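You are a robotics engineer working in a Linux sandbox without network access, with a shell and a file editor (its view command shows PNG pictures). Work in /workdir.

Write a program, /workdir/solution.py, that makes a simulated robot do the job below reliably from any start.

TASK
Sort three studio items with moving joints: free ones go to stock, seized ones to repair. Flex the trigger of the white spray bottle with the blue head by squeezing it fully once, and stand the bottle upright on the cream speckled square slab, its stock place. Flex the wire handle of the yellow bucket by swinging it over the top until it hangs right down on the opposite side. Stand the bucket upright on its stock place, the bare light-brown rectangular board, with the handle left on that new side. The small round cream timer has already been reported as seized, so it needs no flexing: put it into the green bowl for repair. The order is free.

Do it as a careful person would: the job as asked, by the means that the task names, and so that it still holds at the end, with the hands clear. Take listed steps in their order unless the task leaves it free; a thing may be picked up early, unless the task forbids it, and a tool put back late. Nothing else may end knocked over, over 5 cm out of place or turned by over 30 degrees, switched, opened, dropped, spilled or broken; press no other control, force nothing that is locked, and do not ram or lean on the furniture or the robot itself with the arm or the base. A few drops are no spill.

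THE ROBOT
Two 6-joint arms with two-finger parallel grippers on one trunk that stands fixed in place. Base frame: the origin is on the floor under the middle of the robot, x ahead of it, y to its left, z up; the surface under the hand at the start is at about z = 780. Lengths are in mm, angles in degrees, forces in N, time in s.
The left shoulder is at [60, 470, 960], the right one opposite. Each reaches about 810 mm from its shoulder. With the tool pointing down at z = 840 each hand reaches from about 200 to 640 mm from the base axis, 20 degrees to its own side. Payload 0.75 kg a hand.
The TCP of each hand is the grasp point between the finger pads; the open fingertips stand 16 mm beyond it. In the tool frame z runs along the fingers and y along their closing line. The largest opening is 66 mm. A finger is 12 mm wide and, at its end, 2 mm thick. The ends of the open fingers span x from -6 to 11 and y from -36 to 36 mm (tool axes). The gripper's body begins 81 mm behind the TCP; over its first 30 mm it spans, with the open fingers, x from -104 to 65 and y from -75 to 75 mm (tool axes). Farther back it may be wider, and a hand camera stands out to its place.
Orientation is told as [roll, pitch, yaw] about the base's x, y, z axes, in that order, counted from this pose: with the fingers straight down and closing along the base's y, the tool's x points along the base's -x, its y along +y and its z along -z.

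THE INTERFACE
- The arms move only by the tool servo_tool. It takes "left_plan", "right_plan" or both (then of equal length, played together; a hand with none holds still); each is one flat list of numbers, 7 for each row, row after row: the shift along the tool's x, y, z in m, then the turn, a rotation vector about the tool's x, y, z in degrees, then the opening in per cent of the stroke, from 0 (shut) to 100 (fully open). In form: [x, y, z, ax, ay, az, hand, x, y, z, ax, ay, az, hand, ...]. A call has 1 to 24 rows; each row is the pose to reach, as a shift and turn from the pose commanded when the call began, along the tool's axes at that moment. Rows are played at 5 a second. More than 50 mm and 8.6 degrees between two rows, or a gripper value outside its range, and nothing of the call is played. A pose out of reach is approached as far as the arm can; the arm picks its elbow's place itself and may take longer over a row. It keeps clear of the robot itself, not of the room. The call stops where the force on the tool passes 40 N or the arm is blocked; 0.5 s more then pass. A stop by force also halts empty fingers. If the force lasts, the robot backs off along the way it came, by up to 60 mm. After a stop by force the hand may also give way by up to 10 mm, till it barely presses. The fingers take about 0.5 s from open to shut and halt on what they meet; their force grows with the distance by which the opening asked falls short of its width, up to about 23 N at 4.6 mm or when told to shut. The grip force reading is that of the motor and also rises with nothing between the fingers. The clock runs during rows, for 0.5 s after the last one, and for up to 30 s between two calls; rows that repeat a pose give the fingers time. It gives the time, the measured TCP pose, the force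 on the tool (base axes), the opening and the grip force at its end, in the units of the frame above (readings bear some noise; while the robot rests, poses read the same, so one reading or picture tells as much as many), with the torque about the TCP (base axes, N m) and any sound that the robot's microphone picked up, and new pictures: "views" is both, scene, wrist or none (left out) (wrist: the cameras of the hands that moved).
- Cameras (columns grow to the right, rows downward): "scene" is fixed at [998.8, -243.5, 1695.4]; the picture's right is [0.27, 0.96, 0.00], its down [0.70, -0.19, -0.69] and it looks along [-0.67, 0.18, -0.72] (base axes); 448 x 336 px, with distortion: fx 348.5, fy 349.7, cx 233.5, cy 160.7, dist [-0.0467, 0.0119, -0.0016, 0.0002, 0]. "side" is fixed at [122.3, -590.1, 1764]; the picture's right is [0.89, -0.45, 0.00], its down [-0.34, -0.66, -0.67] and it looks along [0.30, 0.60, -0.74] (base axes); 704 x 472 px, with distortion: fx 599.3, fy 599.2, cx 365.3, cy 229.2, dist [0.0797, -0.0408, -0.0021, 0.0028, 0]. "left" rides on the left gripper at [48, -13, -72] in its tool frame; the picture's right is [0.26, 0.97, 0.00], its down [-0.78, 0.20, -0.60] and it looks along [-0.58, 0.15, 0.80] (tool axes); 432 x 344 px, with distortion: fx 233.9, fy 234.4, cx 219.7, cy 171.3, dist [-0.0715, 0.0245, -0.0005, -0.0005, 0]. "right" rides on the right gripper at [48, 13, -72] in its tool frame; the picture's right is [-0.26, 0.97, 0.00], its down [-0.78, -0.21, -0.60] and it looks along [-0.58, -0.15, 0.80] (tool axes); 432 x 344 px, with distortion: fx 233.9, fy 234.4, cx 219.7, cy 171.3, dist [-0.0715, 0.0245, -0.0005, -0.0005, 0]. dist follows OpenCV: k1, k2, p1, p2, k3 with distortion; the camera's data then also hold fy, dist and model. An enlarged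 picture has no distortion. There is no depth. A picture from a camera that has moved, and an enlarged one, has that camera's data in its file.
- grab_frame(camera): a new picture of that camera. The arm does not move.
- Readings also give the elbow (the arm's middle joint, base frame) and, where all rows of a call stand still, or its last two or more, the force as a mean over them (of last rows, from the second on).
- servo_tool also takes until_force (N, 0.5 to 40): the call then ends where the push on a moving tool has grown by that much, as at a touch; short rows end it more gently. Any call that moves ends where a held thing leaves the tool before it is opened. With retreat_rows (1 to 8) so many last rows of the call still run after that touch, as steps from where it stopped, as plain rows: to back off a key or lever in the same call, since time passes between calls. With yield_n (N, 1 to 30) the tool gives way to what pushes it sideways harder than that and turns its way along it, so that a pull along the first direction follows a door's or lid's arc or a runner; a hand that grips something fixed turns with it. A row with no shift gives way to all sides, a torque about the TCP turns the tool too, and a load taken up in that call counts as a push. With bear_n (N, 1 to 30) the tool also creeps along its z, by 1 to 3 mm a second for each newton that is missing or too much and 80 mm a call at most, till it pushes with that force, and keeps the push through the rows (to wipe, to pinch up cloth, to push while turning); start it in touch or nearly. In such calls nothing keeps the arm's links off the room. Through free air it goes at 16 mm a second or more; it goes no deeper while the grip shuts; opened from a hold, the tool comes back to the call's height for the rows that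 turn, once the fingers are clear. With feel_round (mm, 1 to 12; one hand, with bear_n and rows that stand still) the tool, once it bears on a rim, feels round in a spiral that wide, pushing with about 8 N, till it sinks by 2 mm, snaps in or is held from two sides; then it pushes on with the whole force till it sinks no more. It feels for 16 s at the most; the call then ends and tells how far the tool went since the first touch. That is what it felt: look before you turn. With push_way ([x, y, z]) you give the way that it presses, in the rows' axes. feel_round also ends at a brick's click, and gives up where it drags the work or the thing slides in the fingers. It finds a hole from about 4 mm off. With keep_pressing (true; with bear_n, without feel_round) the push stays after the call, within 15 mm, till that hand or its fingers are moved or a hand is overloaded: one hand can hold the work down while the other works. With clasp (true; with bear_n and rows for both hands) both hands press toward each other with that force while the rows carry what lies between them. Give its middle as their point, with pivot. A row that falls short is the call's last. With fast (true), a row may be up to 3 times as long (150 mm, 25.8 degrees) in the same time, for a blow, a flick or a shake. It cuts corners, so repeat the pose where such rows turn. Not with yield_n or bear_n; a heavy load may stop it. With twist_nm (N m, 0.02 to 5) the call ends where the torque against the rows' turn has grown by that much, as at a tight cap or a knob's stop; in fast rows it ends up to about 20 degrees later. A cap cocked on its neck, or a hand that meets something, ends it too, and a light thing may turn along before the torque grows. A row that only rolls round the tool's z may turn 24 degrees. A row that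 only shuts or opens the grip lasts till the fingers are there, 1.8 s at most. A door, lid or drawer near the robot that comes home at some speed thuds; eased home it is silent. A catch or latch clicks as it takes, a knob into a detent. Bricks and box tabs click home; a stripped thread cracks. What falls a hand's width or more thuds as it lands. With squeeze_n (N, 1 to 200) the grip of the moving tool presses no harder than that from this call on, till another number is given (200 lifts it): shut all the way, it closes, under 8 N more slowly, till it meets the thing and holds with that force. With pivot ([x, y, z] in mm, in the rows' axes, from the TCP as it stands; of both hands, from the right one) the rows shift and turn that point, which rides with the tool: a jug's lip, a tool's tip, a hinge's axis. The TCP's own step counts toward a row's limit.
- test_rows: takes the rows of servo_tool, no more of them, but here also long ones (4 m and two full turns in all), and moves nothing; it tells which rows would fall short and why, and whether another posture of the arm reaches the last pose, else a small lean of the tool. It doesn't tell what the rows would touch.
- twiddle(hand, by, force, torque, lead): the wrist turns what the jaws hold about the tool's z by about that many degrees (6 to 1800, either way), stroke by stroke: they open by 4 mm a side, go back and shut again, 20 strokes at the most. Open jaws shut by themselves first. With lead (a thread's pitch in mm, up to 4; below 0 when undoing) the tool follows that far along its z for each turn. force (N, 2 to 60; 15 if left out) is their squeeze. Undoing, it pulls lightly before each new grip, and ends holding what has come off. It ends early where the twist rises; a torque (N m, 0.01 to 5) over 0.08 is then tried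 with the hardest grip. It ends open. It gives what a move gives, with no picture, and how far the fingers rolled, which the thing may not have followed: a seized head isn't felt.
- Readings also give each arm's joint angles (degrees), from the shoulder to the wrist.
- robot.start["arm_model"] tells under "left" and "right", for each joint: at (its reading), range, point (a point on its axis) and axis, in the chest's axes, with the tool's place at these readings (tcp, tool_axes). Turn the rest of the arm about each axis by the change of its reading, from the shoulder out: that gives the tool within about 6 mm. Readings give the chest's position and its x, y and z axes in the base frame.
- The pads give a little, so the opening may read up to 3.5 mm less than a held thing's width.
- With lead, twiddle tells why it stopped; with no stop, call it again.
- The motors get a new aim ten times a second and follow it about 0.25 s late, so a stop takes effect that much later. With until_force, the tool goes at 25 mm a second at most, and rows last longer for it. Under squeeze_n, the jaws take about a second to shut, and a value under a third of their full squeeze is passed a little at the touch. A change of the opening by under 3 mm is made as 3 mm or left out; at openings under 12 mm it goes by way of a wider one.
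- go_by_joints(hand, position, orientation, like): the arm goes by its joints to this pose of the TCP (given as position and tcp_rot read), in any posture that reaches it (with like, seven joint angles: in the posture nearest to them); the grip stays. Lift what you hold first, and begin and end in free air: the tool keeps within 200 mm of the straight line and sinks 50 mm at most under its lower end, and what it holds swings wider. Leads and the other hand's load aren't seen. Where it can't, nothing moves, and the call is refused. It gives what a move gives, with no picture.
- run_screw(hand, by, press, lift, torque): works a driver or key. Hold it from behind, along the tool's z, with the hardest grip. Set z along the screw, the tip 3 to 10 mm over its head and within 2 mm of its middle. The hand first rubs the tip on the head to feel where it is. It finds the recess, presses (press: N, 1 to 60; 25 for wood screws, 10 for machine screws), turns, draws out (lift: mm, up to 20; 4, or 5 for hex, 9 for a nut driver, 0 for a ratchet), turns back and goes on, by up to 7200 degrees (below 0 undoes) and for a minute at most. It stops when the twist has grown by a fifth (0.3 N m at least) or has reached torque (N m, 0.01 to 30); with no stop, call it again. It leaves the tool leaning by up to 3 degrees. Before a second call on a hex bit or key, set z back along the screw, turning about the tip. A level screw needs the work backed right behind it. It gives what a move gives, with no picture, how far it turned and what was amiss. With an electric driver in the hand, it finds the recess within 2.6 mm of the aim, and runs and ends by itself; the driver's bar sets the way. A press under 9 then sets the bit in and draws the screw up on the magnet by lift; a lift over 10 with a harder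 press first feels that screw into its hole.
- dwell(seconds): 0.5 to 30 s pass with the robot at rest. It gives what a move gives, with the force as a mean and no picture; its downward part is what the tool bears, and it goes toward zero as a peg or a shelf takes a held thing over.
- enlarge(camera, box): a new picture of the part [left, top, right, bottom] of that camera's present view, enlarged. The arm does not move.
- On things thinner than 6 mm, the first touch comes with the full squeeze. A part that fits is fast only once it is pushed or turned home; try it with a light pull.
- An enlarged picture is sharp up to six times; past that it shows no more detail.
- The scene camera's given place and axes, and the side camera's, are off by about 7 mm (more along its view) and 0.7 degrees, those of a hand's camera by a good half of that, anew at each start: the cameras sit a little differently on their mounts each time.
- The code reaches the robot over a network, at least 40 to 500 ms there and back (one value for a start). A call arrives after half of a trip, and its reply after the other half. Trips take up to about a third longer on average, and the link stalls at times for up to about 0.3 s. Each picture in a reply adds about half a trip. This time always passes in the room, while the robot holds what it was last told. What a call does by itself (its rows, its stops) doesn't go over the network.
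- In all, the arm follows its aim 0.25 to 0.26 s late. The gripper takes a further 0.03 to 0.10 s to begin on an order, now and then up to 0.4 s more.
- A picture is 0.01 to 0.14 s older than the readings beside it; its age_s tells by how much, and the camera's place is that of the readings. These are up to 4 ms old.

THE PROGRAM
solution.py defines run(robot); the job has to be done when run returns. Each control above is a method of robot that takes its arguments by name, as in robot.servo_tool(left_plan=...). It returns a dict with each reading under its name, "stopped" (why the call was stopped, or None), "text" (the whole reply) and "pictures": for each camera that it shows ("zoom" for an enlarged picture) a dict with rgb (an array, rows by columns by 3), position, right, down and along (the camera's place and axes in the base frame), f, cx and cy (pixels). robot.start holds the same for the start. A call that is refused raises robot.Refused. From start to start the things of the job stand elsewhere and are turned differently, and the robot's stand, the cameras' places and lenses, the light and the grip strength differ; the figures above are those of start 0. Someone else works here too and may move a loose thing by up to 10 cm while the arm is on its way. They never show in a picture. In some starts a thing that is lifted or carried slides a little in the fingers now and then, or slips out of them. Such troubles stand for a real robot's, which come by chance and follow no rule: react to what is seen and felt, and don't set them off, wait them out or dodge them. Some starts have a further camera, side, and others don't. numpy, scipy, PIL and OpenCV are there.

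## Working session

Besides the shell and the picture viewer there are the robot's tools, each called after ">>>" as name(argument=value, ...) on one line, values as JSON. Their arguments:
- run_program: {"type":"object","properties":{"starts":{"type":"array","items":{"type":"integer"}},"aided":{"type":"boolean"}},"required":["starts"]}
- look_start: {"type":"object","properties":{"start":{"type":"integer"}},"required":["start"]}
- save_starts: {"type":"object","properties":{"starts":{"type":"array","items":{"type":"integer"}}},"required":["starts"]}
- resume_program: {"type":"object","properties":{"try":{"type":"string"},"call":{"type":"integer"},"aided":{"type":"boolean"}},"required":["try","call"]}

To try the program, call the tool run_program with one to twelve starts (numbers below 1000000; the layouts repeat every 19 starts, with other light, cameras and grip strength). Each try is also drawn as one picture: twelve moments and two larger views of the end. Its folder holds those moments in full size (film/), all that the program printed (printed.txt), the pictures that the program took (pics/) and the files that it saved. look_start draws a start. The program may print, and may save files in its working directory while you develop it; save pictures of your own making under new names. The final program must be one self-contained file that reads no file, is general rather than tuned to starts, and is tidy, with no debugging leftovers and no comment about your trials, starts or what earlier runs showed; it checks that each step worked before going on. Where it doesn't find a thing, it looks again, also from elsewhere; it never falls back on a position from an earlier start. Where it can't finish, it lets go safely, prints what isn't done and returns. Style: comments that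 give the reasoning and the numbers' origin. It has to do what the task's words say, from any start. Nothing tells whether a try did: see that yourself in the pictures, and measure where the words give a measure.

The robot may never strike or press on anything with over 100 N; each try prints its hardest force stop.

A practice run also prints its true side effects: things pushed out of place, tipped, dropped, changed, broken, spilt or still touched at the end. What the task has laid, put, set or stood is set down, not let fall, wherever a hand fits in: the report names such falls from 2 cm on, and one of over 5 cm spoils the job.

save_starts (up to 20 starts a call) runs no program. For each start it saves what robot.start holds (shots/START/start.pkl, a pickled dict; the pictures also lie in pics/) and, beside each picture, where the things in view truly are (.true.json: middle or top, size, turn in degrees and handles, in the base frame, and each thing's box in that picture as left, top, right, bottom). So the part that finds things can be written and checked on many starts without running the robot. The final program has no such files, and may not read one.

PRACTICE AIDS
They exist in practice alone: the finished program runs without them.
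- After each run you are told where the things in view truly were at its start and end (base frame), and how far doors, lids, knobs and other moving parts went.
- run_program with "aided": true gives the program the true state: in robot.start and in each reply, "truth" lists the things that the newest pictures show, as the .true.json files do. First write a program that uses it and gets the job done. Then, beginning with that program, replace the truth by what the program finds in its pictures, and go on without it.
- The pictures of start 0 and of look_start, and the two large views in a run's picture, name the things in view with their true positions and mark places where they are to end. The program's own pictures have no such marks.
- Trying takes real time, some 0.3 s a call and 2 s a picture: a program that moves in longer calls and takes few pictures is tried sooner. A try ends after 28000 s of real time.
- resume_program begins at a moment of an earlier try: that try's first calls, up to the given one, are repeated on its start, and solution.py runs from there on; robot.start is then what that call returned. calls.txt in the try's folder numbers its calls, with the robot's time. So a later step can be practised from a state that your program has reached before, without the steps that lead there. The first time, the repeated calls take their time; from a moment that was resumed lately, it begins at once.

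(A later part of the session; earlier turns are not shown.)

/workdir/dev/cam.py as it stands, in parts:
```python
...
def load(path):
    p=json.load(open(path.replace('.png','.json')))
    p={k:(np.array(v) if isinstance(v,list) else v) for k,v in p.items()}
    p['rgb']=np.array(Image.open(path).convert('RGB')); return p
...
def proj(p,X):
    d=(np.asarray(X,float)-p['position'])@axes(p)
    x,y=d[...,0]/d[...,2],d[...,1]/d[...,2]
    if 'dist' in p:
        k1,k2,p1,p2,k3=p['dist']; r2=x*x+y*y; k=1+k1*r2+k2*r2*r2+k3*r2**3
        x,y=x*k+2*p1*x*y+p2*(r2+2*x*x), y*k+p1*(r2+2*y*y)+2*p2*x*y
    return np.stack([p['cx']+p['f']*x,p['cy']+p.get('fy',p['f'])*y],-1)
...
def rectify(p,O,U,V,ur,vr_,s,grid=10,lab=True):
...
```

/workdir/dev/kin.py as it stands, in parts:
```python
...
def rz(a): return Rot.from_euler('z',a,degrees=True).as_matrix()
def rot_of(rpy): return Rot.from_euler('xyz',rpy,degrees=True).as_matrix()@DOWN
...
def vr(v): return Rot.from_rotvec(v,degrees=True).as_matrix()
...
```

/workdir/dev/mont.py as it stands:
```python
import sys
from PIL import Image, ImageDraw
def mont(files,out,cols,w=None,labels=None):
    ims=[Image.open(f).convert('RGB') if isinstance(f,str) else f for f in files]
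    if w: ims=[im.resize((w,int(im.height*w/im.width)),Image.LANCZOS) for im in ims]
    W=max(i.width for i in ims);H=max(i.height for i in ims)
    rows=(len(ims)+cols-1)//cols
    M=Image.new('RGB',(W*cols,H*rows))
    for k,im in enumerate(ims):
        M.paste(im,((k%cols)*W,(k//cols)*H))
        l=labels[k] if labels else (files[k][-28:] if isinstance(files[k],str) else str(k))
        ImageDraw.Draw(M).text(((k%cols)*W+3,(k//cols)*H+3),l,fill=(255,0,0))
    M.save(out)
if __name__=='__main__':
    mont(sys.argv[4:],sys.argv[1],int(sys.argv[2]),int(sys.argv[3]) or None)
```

```bash
cd /workdir; python3 dev/mont.py dev/m.png 6 330 $(ls runs/004_start7/pics/*.png | tail -n +5); cut -c1-150 runs/004_start7/full.txt | tail -14
```

```text
line right dt 2.9 p [ 417.9 -616.7  998.7] err [-2.1  3.3 -1.3] [0.4 0.6 0.3] q [-22.4   6.7  93.5   0.1  80.6  -2.7] F [-12.4, 5.6, -3.1] gap 66.0 0.
line right dt 1.6 p [ 418.3 -617.1  998.5] err [-1.7  2.9 -1.5] [0.4 0.6 0.2] q [-22.4   6.7  93.4   0.1  80.6  -2.7] F [-11.9, 5.4, -3.3] gap 66.0 0.
line right dt 2.0 p [ 419.7 -618.4  998.7] err [-0.3  1.6 -1.3] [ 0.3 -0.   0.2] q [-22.6   6.8  93.3   0.3  80.1  -2.9] F [-6.5, 3.1, -2.6] gap 39.9 
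line right dt 2.1 p [ 419.5 -619.2  998.9] err [-0.5  0.8 -1.1] [0.2 0.2 0.2] q [-22.6   6.8  93.3   0.1  80.2  -2.9] F [-10.5, 3.7, -2.9] gap 20.1 0.
line right dt 1.8 p [ 419.8 -618.9  998.9] err [-0.2  1.1 -1.1] [0.4 0.1 0.2] q [-22.6   6.8  93.2   0.3  80.2  -2.9] F [-3.9, 2.6, 0.0] gap 0.0 16.4 
line right dt 3.2 p [ 300.5 -471.3 1153.6] err [ 0.5 -1.3 -6.4] [0.1 1.  0.1] q [ -0.3 -19.1  91.5   0.  108.7  -0.4] F [0.2, -0.6, -8.5] gap 66.0 0.1
line left dt 5.0 p [545.  190.6 898.8] err [ 0.   1.6 -1.2] [0.5 0.2 0.4] q [30.7 38.6 63.3 -2.4 68.9 11.7] F [-19.0, 12.0, -2.4] gap 65.7 0.1 
line left dt 2.2 p [547.2 190.5 939.8] err [  2.2   1.5 -20.2] [1.4 1.9 0. ] q [32.  25.8 81.3 -8.5 46.2 16.3] F [19.0, -11.1, 0.8] gap 65.7 0.0 
line left dt 2.4 p [ 507.1  247.2 1041.9] err [  2.1  -1.8 -18.1] [ 1.5  2.  -0.1] q [26.1 15.9 74.1  1.  72.5 -4.2] F [-0.4, -0.9, -8.4] gap 65.7 0.0
line left dt 3.1 p [ 389.9  110.6 1000.1] err [-0.1  0.6  0.1] [ 0.7 -0.3  0.1] q [47.7 26.9 63.2 -0.6 90.2 17.8] F [-14.1, 17.1, -7.1] gap 65.7 0.1 
line left dt 2.3 p [393.1 109.4 921.9] err [ 3.1 -0.6  1.9] [ 0.4 -0.5  0.2] q [47.5 29.4 74.2 -0.6 76.4 17.8] F [2.6, -2.7, 6.1] gap 65.7 0.0 
line left dt 1.8 p [391.5 110.9 876.9] err [1.5 0.9 1.9] [ 0.4 -0.5  0.1] q [47.5 31.8 79.1 -0.6 69.2 17.8] F [3.3, -2.5, 6.2] gap 65.7 0.0 
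line left dt 2.6 p [391.1 110.  979.9] err [  1.1   0.  -20.1] [2.2 1.3 0.2] q [47.6 29.2 63.5 -0.6 89.9 17.8] F [-0.4, 0.9, -8.8] gap 65.7 0.1 
line left dt 4.3 p [ 305.9  470.8 1153.1] err [ 5.9  0.8 -6.9] [-0.   1.2  0.1] q [ -0.2 -18.1  90.8   0.  108.5  -0.1] F [2.6, -1.4, -9.8] gap 65.7 0
```

View /workdir/dev/m.png

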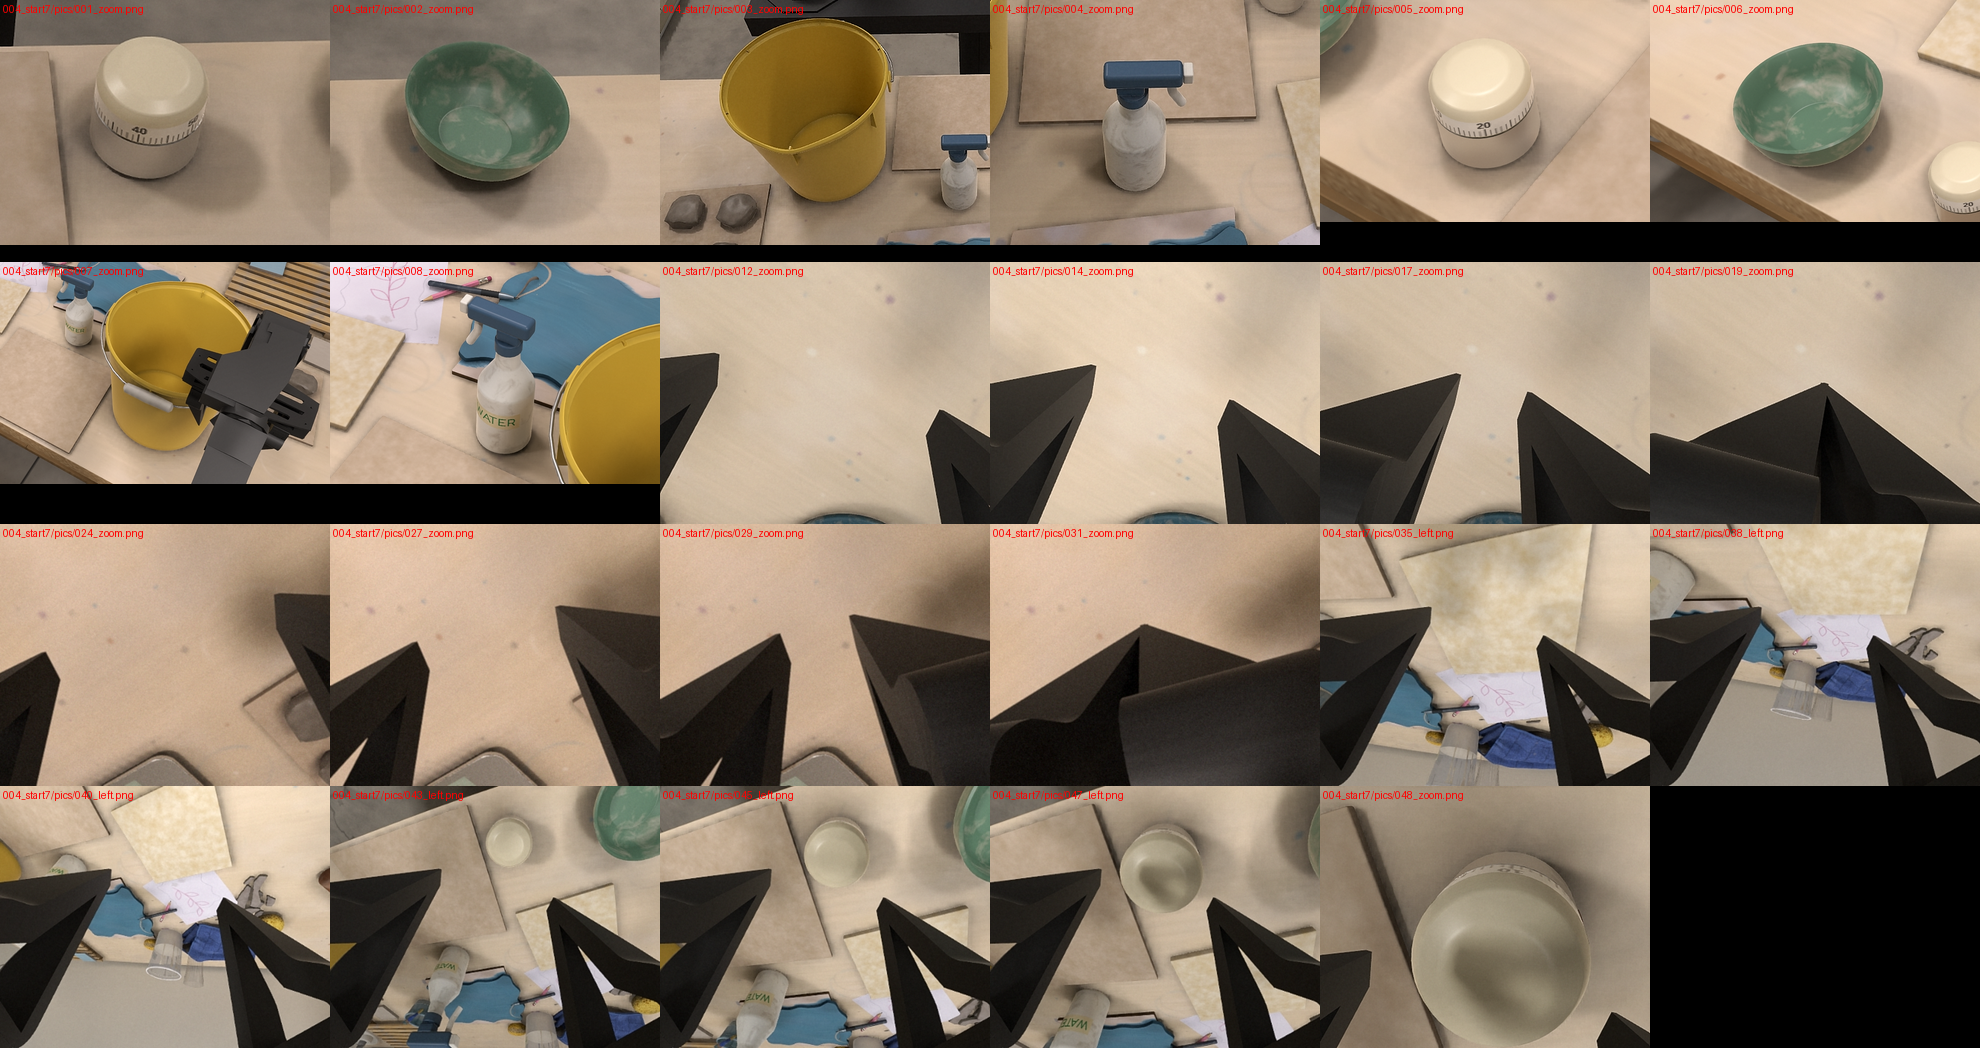

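```bash
cd /workdir/dev; cat > col.py <<'E'
from cam import *
from mont import mont
import pickle,sys
def chroma(p,sig=1.0):
    im=cv2.GaussianBlur(p['rgb'].astype(np.float32),(0,0),sig)+4
    l=np.log(im)
    a=l[...,0]-l[...,1]; b=(l[...,0]+l[...,1])/2-l[...,2]; L=l.mean(-1)
    return np.dstack([L,a,b])
ims=[]
for i in (0,1,3,5,6,9,10,12,15,16,17,18):
    p=load(f'../shots/{i}/pics/000_scene.png')
    c=chroma(p,0.8)
    X=np.stack(np.meshgrid(np.arange(280,700,10.),np.arange(-600,700,10.),[780.]),-1).reshape(-1,3)
    uv=proj(p,X).round().astype(int); H,W=c.shape[:2]
    ok=(uv[:,0]>=0)&(uv[:,0]<W)&(uv[:,1]>=0)&(uv[:,1]<H); v=c[uv[ok,1],uv[ok,0]]
    v=v[v[:,0]>np.median(v[:,0])]; ref=np.median(v,0); print(i,ref.round(3),np.exp(ref[0]).round())
    d=c-ref
    vis=np.dstack([128+d[...,1]*1500,128+d[...,0]*200,128+d[...,2]*900]).clip(0,255).astype(np.uint8)
    q=dict(p); q['rgb']=vis
    ims.append(Image.fromarray(rectify(q,[0,0,785],[0,-1,0],[1,0,0],(-580,300),(180,720),0.5,grid=0)))
mont(ims,'m.png',4)
E
python3 col.py
```

```text
0 [5.376 0.035 0.066] 216.0
1 [5.39  0.099 0.138] 219.0
3 [5.488 0.024 0.092] 242.0
5 [5.229 0.076 0.104] 187.0
6 [5.174 0.075 0.127] 177.0
9 [5.407 0.074 0.135] 223.0
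10 [5.328 0.1   0.136] 206.0
12 [5.253 0.065 0.089] 191.0
15 [5.416 0.039 0.083] 225.0
16 [5.301 0.076 0.128] 200.0
17 [5.351 0.077 0.126] 211.0
18 [5.309 0.108 0.176] 202.0
```

View /workdir/dev/m.png

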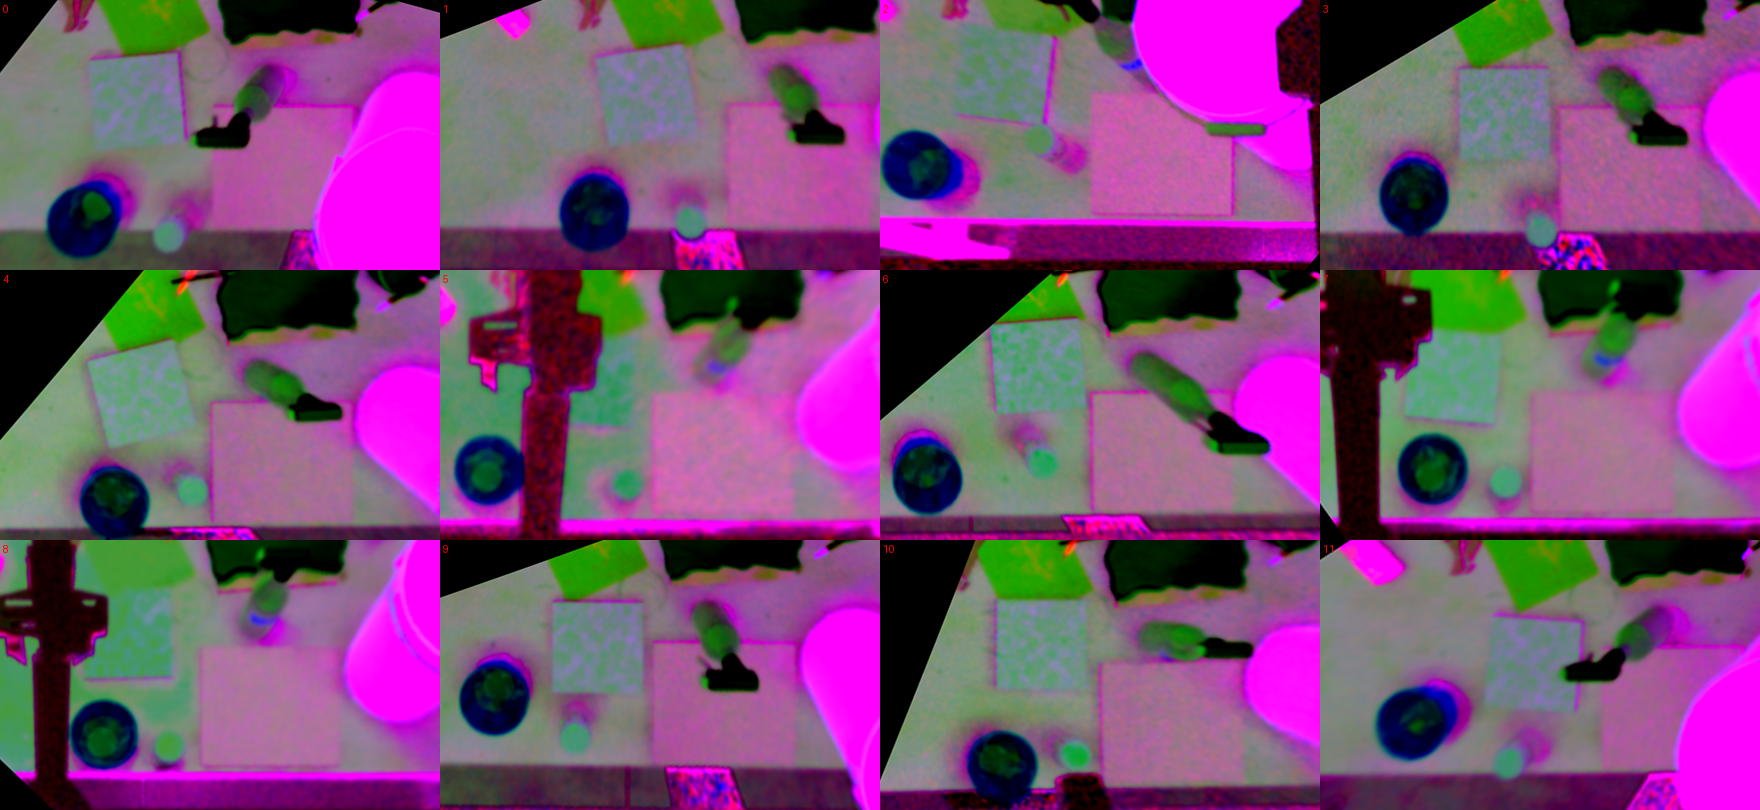

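```bash
cd /workdir/dev; cat > meas.py <<'E'
# development-only: fit shape parameters + per-picture offsets to generic edges
from cam import *
from mont import mont
import pickle,glob
np.set_printoptions(precision=2,suppress=True,linewidth=170)
def ring(r,z,n=64,c=(0,0)):
    a=np.arange(n)*2*np.pi/n; return np.stack([c[0]+r*np.cos(a),c[1]+r*np.sin(a),np.full(n,float(z))],1)
def lathe(prof,n=64): return np.concatenate([ring(r,z,n) for r,z in prof])
def rbox(lo,hi,e):
    lo,hi=np.array(lo,float),np.array(hi,float)
    d=np.array([(x,y,z) for x in(-1,0,1) for y in(-1,0,1) for z in(-1,0,1) if (x,y,z)!=(0,0,0)],float); d/=np.linalg.norm(d,axis=1)[:,None]
    c=np.array([(x,y,z) for x in(lo[0]+e,hi[0]-e) for y in(lo[1]+e,hi[1]-e) for z in(lo[2]+e,hi[2]-e)])
    return (c[:,None]+e*d).reshape(-1,3)
def tube(a,b,r,r2=None,n=24):
    a,b=np.array(a,float),np.array(b,float); d=(b-a)/np.linalg.norm(b-a); u=np.cross(d,[0.01,1,0.02]) if abs(d[1])<.9 else np.cross(d,[1,0,0]); u/=np.linalg.norm(u); v=np.cross(d,u)
    t=np.arange(n)*2*np.pi/n; c=np.cos(t)[:,None]*u+np.sin(t)[:,None]*v
    return np.concatenate([a+r*c,b+(r2 or r)*c])
def samples(p,parts,step=4):
    uvs=[proj(p,v) for v in parts]; hs=[cv2.convexHull(u.astype(np.float32),returnPoints=False)[:,0] for u in uvs]
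    off=np.cumsum([0]+[len(v) for v in parts]); out=[]
    H,W=p['rgb'].shape[:2]
    for k,(u,h) in enumerate(zip(uvs,hs)):
        a,b=h,np.roll(h,-1); e=u[b]-u[a]; L=np.linalg.norm(e,axis=1); cs=np.r_[0,np.cumsum(L)]
        s=np.arange(step/2,cs[-1],step); j=np.searchsorted(cs,s)-1; t=(s-cs[j])/L[j]
        q=u[a[j]]+e[j]*t[:,None]; n=np.stack([e[j,1],-e[j,0]],1)/L[j,None]
        ok=(q[:,0]>3)&(q[:,0]<W-4)&(q[:,1]>3)&(q[:,1]<H-4)
        for m in range(len(parts)):
            if m!=k:
                poly=uvs[m][hs[m]].astype(np.float32)
                ok&=np.array([cv2.pointPolygonTest(poly,(float(x),float(y)),True)<-1.5 for x,y in q])
        out.append(np.c_[a[j]+off[k],b[j]+off[k],t,n][ok])
    o=np.concatenate(out); return o[:,0].astype(int),o[:,1].astype(int),o[:,2:3],o[:,3:]
def edges(p,q,n,R):
    if 'F' not in p:
        im=cv2.GaussianBlur(p['rgb'].astype(np.float32),(0,0),0.8)
        p['F']=np.dstack([im.mean(-1),3*(im[...,0]-im[...,1]),2*((im[...,0]+im[...,1])/2-im[...,2])])
    s=np.arange(-R,R+.01,.5); t=np.stack([-n[:,1],n[:,0]],1); pr=0
    for k in (-1.5,0,1.5):
        m=(q[:,None]+s[None,:,None]*n[:,None]+k*t[:,None]).astype(np.float32)
        pr=pr+cv2.remap(p['F'],m[...,0],m[...,1],cv2.INTER_LINEAR,borderMode=cv2.BORDER_REPLICATE)/3
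    g=np.linalg.norm(pr[:,2:]-pr[:,:-2],axis=-1); s=s[1:-1]
    pk=(g[:,1:-1]>=g[:,:-2])&(g[:,1:-1]>g[:,2:]); den=g[:,:-2]-2*g[:,1:-1]+g[:,2:]
    loc=s[1:-1]+np.where(pk,.25*(g[:,:-2]-g[:,2:])/np.minimum(den,-1e-6),0); g=g[:,1:-1]
    return loc,pk*(g*g/(g*g+36))
def camera(p,e):
    q=dict(p); R=vr(e[3:6]); c=p.get('pivot',p['position'])
    q['position']=c+R@(p['position']-c)+e[:3]
    for k in('right','down','along'): q[k]=R@p[k]
    return q
def fit(items,shape,x0,sx,se,sched=(12,8,5,3,2,1.5,1,1,1),free_from=3):
    "items: (pic,R,t); returns shape params and camera corrections"
    x=np.array(x0,float); E=[it[0].get('e0',np.zeros(6)).copy() for it in items]; nx=len(x)
    for itn,sg in enumerate(sched):
        Hs=np.zeros((nx+6*len(items),)*2); g=np.zeros(len(Hs))
        sxx=np.array(sx,float)*(1 if itn>=free_from else 1e-3)
        Hs[:nx,:nx]+=np.diag(1/sxx**2); g[:nx]+=(np.array(x0)-x)/sxx**2
        V=shape(x); dV=[np.concatenate(shape(x+.05*np.eye(nx)[i])) for i in range(nx)]; stats=[]
        for k,(p,R,t) in enumerate(items):
            edges(p,np.zeros((1,2)),np.ones((1,2)),3); pc=camera(p,E[k]); W=[v@R.T+t for v in V]
            a,b,tt,n=samples(pc,W); Wa=np.concatenate(W); pts=lambda A:A[a]*(1-tt)+A[b]*tt
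            q=proj(pc,pts(Wa)); loc,w=edges(p,q,n,3*sg+2); w=w*np.exp(-loc**2/(2*sg*sg)); sw=w.sum(1); mu=(w*loc).sum(1)/(sw+1e-9); c=sw/(sw+.3)/max(sg,1)**2
            J=[((proj(pc,pts(d@R.T+t))-q)*n).sum(1)/.05 for d in dV]+[((proj(camera(p,E[k]+.02*np.eye(6)[i]),pts(Wa))-q)*n).sum(1)/.02 for i in range(6)]
            J=np.array(J).T; idx=np.r_[np.arange(nx),nx+6*k+np.arange(6)].astype(int)
            Hs[np.ix_(idx,idx)]+=J.T@(c[:,None]*J); g[idx]+=J.T@(c*mu)
            s6=np.array(p.get('se',se),float); i6=idx[nx:]; Hs[i6,i6]+=1/s6**2; g[i6]-=E[k]/s6**2
            stats.append(np.mean(sw/(sw+.3)))
        d=np.linalg.solve(Hs,g); x+=d[:nx]
        for k in range(len(items)): E[k]+=d[nx+6*k:nx+6*k+6]
    return x,E,np.array(stats)
def draw(p,e,parts,R,t,extra=()):
    pc=camera(p,e); W=[v@R.T+t for v in parts]; a,b,tt,n=samples(pc,W,3); A=np.concatenate(W)
    im=cv2.resize(p['rgb'],None,fx=2,fy=2,interpolation=cv2.INTER_CUBIC)
    for u in proj(pc,A[a]*(1-tt)+A[b]*tt): cv2.circle(im,tuple(int(round(2*v+.5)) for v in u),1,(255,0,0),-1)
    for X in extra:
        for u in proj(pc,X@R.T+t): cv2.circle(im,tuple(int(round(2*v+.5)) for v in u),1,(0,0,255),-1)
    return Image.fromarray(im)
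def logs(pat):
    for f in sorted(glob.glob(pat)):
        for tag,o in pickle.load(open(f,'rb')):
            for c,p in o.get('pictures',{}).items():
                p['state']=o.get('state'); p['truth']={t['name']:t for t in o.get('truth',[])}; p['run']=f
                yield tag,p
def search(p,parts,R,t,rad=40):
    "coarse picture shift -> initial camera correction"
    W=[v@R.T+t for v in parts]; a,b,tt,n=samples(p,W); A=np.concatenate(W); X=A[a]*(1-tt)+A[b]*tt; q=proj(p,X)
    edges(p,q[:1],n[:1],3); F=cv2.GaussianBlur(p['F'],(0,0),1.5); gx=np.gradient(F,axis=1); gy=np.gradient(F,axis=0)
    d=np.stack(np.meshgrid(*[np.arange(-rad,rad+1,2)]*2),-1).reshape(-1,2); m=(q[None]+d[:,None]).astype(np.float32)
    g=np.linalg.norm(cv2.remap(gx,m[...,0],m[...,1],1)*n[:,:1]+cv2.remap(gy,m[...,0],m[...,1],1)*n[:,1:],axis=-1)
    s=d[np.argmax((g/(g+4)).sum(1))]; z=(X.mean(0)-p['position'])@p['along']
    p['e0']=np.r_[-(s[0]*p['right']+s[1]*p['down'])*z/p['f'],0,0,0]
E
cat > m_timer.py <<'E'
from meas import *
def timer(x): return [lathe([(x[0]-3,0),(x[0],3),(x[0],33),(x[1],35),(x[1],x[2]-3),(x[1]-1.5,x[2]),(x[3]+2,x[4]-1.5),(x[3],x[4])])]
def spray(x):
    return [rbox((x[0],-x[2],x[3]),(x[1],x[2],204),3),rbox((-x[4],-x[5],x[6]),(x[4],x[5],x[3]+4),2),lathe([(x[7],x[8]),(x[7],x[6])],32),
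      rbox((x[1]-3,-x[9],194-x[9]),(60,x[9],194+x[9]),1.5),lathe([(x[10],x[11]),(x[10],x[8]+2)],32),lathe([(x[12]-4,0),(x[12],5),(x[12],x[13]),(x[12]-3,x[13]+8),(x[10]+1,x[11])]),
      tube((x[14],0,186),(x[15],0,x[16]),x[19]),tube((x[15],0,x[16]),(x[17],0,x[18]),x[19])]
def bucket(x): return [lathe([(x[0]-3,0),(x[0],4),(x[1],x[2])],128),lathe([(x[3],x[4]),(x[3],x[5])],128)]
def bowl(x): return [lathe([(x[0],0),(x[1],14),(x[2],28),(x[3],x[4])])]
import sys
ims=[]
for name,key,shape,x0,sx in (('timer','kitchen timer',timer,[31,30.5,52,22,60],[.1,1,5,5,5]),('sprayer','water sprayer',spray,[-25,51,12,184,13.5,11,168,15.5,152,8,13.5,128,34,90,39,41,162,52,137,4.7],[3]*12+[.2,8]+[3]*6),('bucket','reclaim bucket',bucket,[100,130,255,137,256,265],[10,5,.1,3,3,.1]),('bowl','scrap bowl',bowl,[30,47,58,64,50],[5,5,5,.5,.5])):
    items=[]
    for tag,p in logs('../runs/004*/log.pkl'):
        if tag.endswith(name) and tag.split()[1] in('scene','side'):
            t=p['truth'][key]; c=np.array(t['centre']); c[2]=780; R=np.eye(3)
            if name=='sprayer': R=rz(t['yaw']+180); c-=R[:,0]*13
            p['pivot']=c; search(p,shape(np.array(x0,float)),R,c); items.append((p,R,c))
    if name=='sprayer':
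        for n in ('010_zoom','016_zoom','017_zoom'):
            p=load('../runs/003_start0/pics/%s.png'%n); c=np.array([570,50,780.]); p['pivot']=c+[0,0,180]; p['se']=[20,20,20,3,3,3]; search(p,shape(np.array(x0,float))[:4],rz(90),c,80); items.append((p,rz(90),c))
    x,E,st=fit(items,shape,x0,sx,[10,10,10,.7,.7,.7],(8,6,5,4,3,3,2,2,1.5,1.5,1,1,1,1))
    print(name,x,st); print(np.array(E))
    for k in ((0,1) if name!='sprayer' else (2,3,4,5)): ims.append(draw(items[k][0],E[k],shape(x),*items[k][1:]))
mont(ims,'m.png',4,500)
E
time python3 m_timer.py
```

```text
timer [30.97 31.05 54.69 26.   59.23] [0.67 0.64 0.66 0.68]
[[-14.8    5.53  -0.48  -0.11   0.24   0.01]
 [  4.86  -9.67   4.    -0.46  -0.23   0.05]
 [  3.24  12.22  -2.9    0.19  -0.14  -0.01]
 [  1.22   2.45  -1.31  -0.24   0.26  -0.  ]]
sprayer [-27.46  48.95  10.17 182.79  15.88   5.64 168.25  15.72 153.35   7.65  13.91 130.19  33.92  93.7   37.93  39.77 161.29  50.02 138.18   4.87] [0.64 0.75 0.75 0.72 0.63 0.68 0.71]
[[-11.58   9.87  -2.49   0.39   0.11   0.85]
 [  3.14  -8.98   3.36  -0.27   0.16  -0.19]
 [  2.19  12.02  -3.72   0.4   -0.14   0.08]
 [  2.11   2.43  -1.78   0.04  -0.1    0.32]
 [ -5.89 -21.83   7.93   3.44  -2.5   -3.15]
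 [ -1.83 -20.66  12.29   3.05  -3.86  -2.91]
 [ -2.22 -20.65  12.22   3.15  -3.9   -2.81]]
bucket [104.3  132.67 255.   138.64 258.75 264.98] [0.39 0.55 0.55 0.53]
[[-10.96   3.29   1.42   0.3    0.14   0.05]
 [  6.15  -9.54  12.74  -0.33  -0.85  -0.01]
 [  5.19  14.33  -0.26   0.68  -0.86  -0.08]
 [ -1.47   1.66   1.18  -0.03   0.64   0.02]]
bowl [30.   50.44 58.78 64.78 50.47] [0.74 0.71 0.73 0.73]
[[-16.55   7.92  -2.3    0.39   0.07  -0.05]
 [  2.84  -6.35  -0.73  -0.04   0.33  -0.1 ]
 [  0.46  13.73  -5.24   0.32  -0.47   0.22]
 [  2.75   4.03  -2.5    0.12  -0.04   0.07]]
real	0m2.806s
user	0m2.818s
sys	0m0.213s
```

View /workdir/dev/m.png

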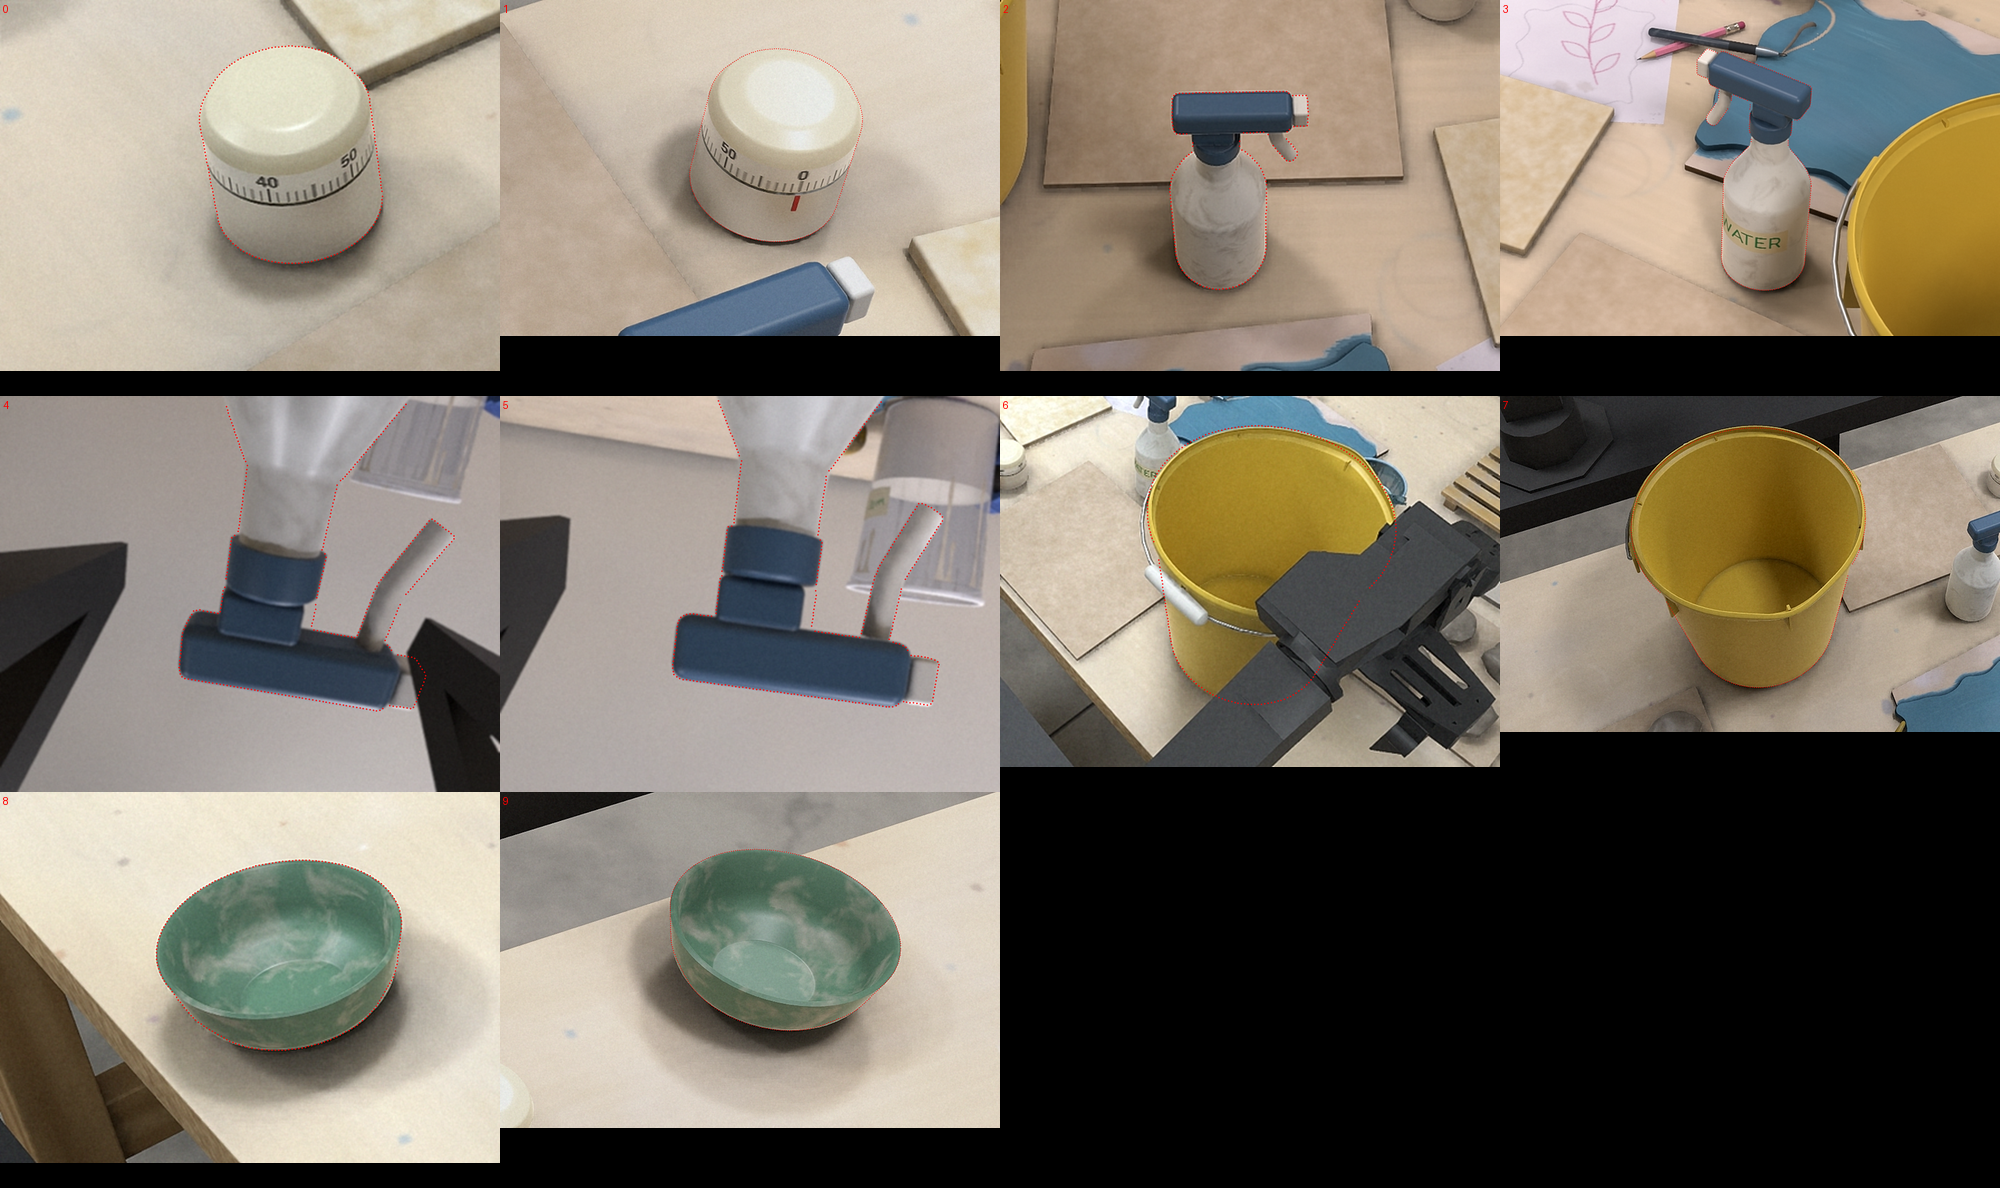

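```bash
cd /workdir/dev; cat > m_fing.py <<'E'
from meas import *
from scipy.optimize import least_squares
def intool(p,h):
    st=p['state']; P=np.array(st[h+'_position']); R=rot_of(st[h+'_tcp_rot']); q=dict(p)
    q['position']=R.T@(p['position']-P)
    for k in('right','down','along'): q[k]=R.T@p[k]
    return q
data=[]
for tag,p in logs('../runs/004*/log.pkl'):
    if tag.startswith('finger'):
        h=tag.split()[1]; q=intool(p,h); g=p['state'][h+'_finger_gap']
        if g<5: continue
        gray=cv2.GaussianBlur(p['rgb'].astype(np.float32).mean(-1),(0,0),.7)
        big=cv2.resize(gray,None,fx=4,fy=4,interpolation=cv2.INTER_CUBIC)
        thr=(np.median(gray[:60])+np.percentile(gray,10))/2
        m=(big<thr).astype(np.uint8)
        cs,_=cv2.findContours(m,cv2.RETR_EXTERNAL,cv2.CHAIN_APPROX_NONE); cs=sorted(cs,key=len)[-2:]
        cs=sorted(cs,key=lambda c:c[:,0,0].mean())
        print(p['run'][-14:-8],h,g,q['position'],end=' ')
        for sg,c in zip((-1,1),cs):
            ap=cv2.approxPolyDP(c,5,True)[:,0]; ap=(ap+.5)/4-.5
            ap=ap[(ap[:,0]>3)&(ap[:,0]<428)&(ap[:,1]<338)]
            d=ray(q,ap); t=(16-q['position'][2])/d[:,2]; X=q['position']+t[:,None]*d
            X=X[np.abs(X[:,0])<14]; print([tuple(np.round([x[0],x[1]-sg*g/2],1).tolist()) for x in X],end=' | ')
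        print()
E
python3 m_fing.py; python3 -c "
from mont import mont
mont(['../runs/004_start7/pics/014_zoom.png','../runs/003_start0/pics/013_zoom.png'],'m.png',2,900)"
```

```text
start3 left 66.1 [ 48.13 -12.18 -71.52] [(3.6, 1.1), (3.6, -0.1), (-6.1, 1.4), (2.9, 1.4)] | [(3.1, -0.8), (-6.6, -0.7), (3.2, 0.8)] | 
start3 left 40.0 [ 48.04 -12.27 -71.5 ] [(3.5, 0.6), (3.4, -0.8), (-6.1, 0.9)] | [(3.1, -0.4), (-6.2, -0.5), (3.2, 1.2)] | 
start3 left 20.0 [ 48.17 -12.14 -71.27] [(3.7, 0.6), (3.5, -1.0), (-6.4, 0.6)] | [(3.3, -0.0), (-6.1, -0.0), (3.3, 1.9)] | 
start3 right 66.1 [ 48.37  12.91 -72.14] [(13.4, 1.1), (3.4, 0.9)] | [(-14.0, -19.3), (-10.8, -21.8), (-9.3, -28.2), (-10.2, -33.0), (-11.3, -29.4), (-10.8, -26.7), (-11.5, -23.6), (-12.7, -22.0), (-13.8, -21.7)] | 
start3 right 40.0 [ 48.48  12.74 -72.21] [(13.2, 0.4), (13.3, -0.9), (3.5, 0.3)] | [(8.6, 23.6), (6.7, 21.3), (6.1, 19.7), (13.1, 0.7), (13.0, -0.9), (3.6, -1.1), (-13.7, -6.3), (-10.8, -8.4), (-9.4, -10.8), (-8.9, -14.4), (-9.3, -18.2), (-10.4, -16.1), (-10.3, -11.6), (-11.8, -9.1), (5.3, 22.3)] | 
start3 right 20.0 [ 48.29  13.06 -72.26] [] | [(8.6, 33.7), (6.9, 30.5), (5.3, 28.1), (3.8, 26.8), (3.0, 26.8), (1.5, 27.4), (1.2, 27.2), (13.1, 1.2), (13.1, -0.1), (4.1, -0.4), (-9.6, 0.0), (-9.4, -7.9), (-10.1, -8.6), (-10.5, -10.6), (3.7, -19.7), (13.2, -19.9), (13.1, -21.3), (-10.6, -6.1), (-10.2, -2.3), (-11.0, -0.6), (-12.7, 0.6), (-0.1, 29.9), (3.0, 28.4), (3.8, 29.2)] | 
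start7 left 66.0 [ 47.5  -12.53 -71.34] [(6.4, 1.1), (6.2, -0.8), (-3.1, 1.3)] | [(5.7, -1.8), (-4.1, -1.6), (5.7, -0.2)] | 
start7 left 39.9 [ 47.51 -12.65 -71.21] [(6.4, 0.3), (6.4, -1.1), (-3.6, 0.4)] | [(5.8, -1.3), (-3.4, -1.4), (5.9, 0.0)] | 
start7 left 20.1 [ 47.95 -12.69 -71.25] [(6.7, -0.2), (6.8, -1.5), (-3.2, -0.1)] | [(6.5, 0.1), (6.4, -1.1), (-2.9, -1.1)] | 
start7 right 66.0 [ 47.71  12.52 -72.48] [(12.6, -0.4), (12.6, -1.7), (2.7, -0.5)] | [(13.4, 10.6), (12.6, 9.8), (13.0, 9.5), (13.3, 9.7), (13.5, 9.3), (12.5, 9.4), (11.6, 8.4), (10.6, 8.5), (11.2, 7.8), (10.0, 8.2), (12.7, -1.1), (12.7, -2.6), (13.1, -3.1), (12.7, -3.7), (13.5, -4.3), (13.4, -4.7), (12.8, -4.8), (13.5, -5.5), (13.0, -5.9), (13.0, -6.7), (11.9, -6.4), (11.5, -7.0), (11.8, -8.0), (11.4, -8.0), (11.3, -7.4), (9.9, -7.4), (9.3, -7.9), (9.7, -8.2), (9.5, -8.5), (8.8, -8.1), (8.3, -8.4), (8.0, -7.8), (7.4, -8.6), (5.2, -7.9), (4.8, -7.2), (4.4, -7.8), (3.5, -6.6), (4.1, -5.8), (2.9, -5.8), (1.0, -4.2), (0.5, -3.1), (0.8, -2.2), (-9.3, 1.6), (-11.0, 1.8), (-12.7, 2.5)] | 
start7 right 39.9 [ 47.89  12.3  -72.35] [(12.9, -0.9), (12.8, -2.9), (2.9, -1.2)] | [(13.4, 20.9), (12.7, 20.2), (13.4, 20.0), (13.2, 19.7), (13.8, 18.7), (13.5, 18.5), (13.1, 19.2), (12.7, 18.9), (12.8, 18.3), (11.9, 18.9), (11.4, 18.2), (11.7, 17.8), (11.3, 17.7), (10.9, 18.5), (10.0, 18.8), (9.9, 18.4), (10.6, 18.0), (10.1, 17.5), (9.0, 17.3), (9.7, 16.9), (10.4, 17.0), (9.2, 15.2), (10.0, 14.9), (10.4, 15.4), (10.6, 15.0), (9.2, 14.7), (8.9, 14.1), (10.9, 14.0), (11.0, 12.7), (11.5, 12.7), (12.3, 12.0), (11.8, 12.0), (11.6, 11.3), (11.9, 11.1), (12.2, 11.5), (12.8, 11.0), (12.8, 8.9), (11.8, 7.9), (12.3, 7.7), (10.2, 7.0), (12.8, -0.4), (12.6, -2.1), (3.5, -2.2)] | 
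start7 right 20.1 [ 47.93  12.4  -72.31] [(3.5, -1.0), (12.8, -1.1), (12.7, -3.3)] | [(14.0, 24.0), (12.8, 23.8), (13.1, 21.6), (12.7, 21.2), (12.4, 21.7), (12.1, 21.6), (12.4, 20.7), (11.5, 20.2), (11.7, 19.6), (10.7, 19.4), (10.0, 18.6), (9.4, 18.8), (9.3, 18.2), (8.1, 18.4), (7.8, 17.7), (7.1, 17.6), (6.4, 18.4), (5.8, 18.1), (5.1, 18.8), (4.2, 18.3), (12.7, -0.0), (12.7, -1.7), (2.2, -1.8), (2.3, 22.3), (2.5, 23.8), (3.0, 23.2), (3.4, 23.5), (2.6, 24.2), (3.4, 24.3), (3.1, 25.1), (3.9, 25.3), (4.3, 26.8), (3.4, 27.1), (3.8, 27.6), (2.9, 28.6), (3.0, 29.5), (2.1, 29.7), (2.5, 30.3), (1.6, 30.6), (2.1, 31.0), (2.1, 31.7)] | 
```

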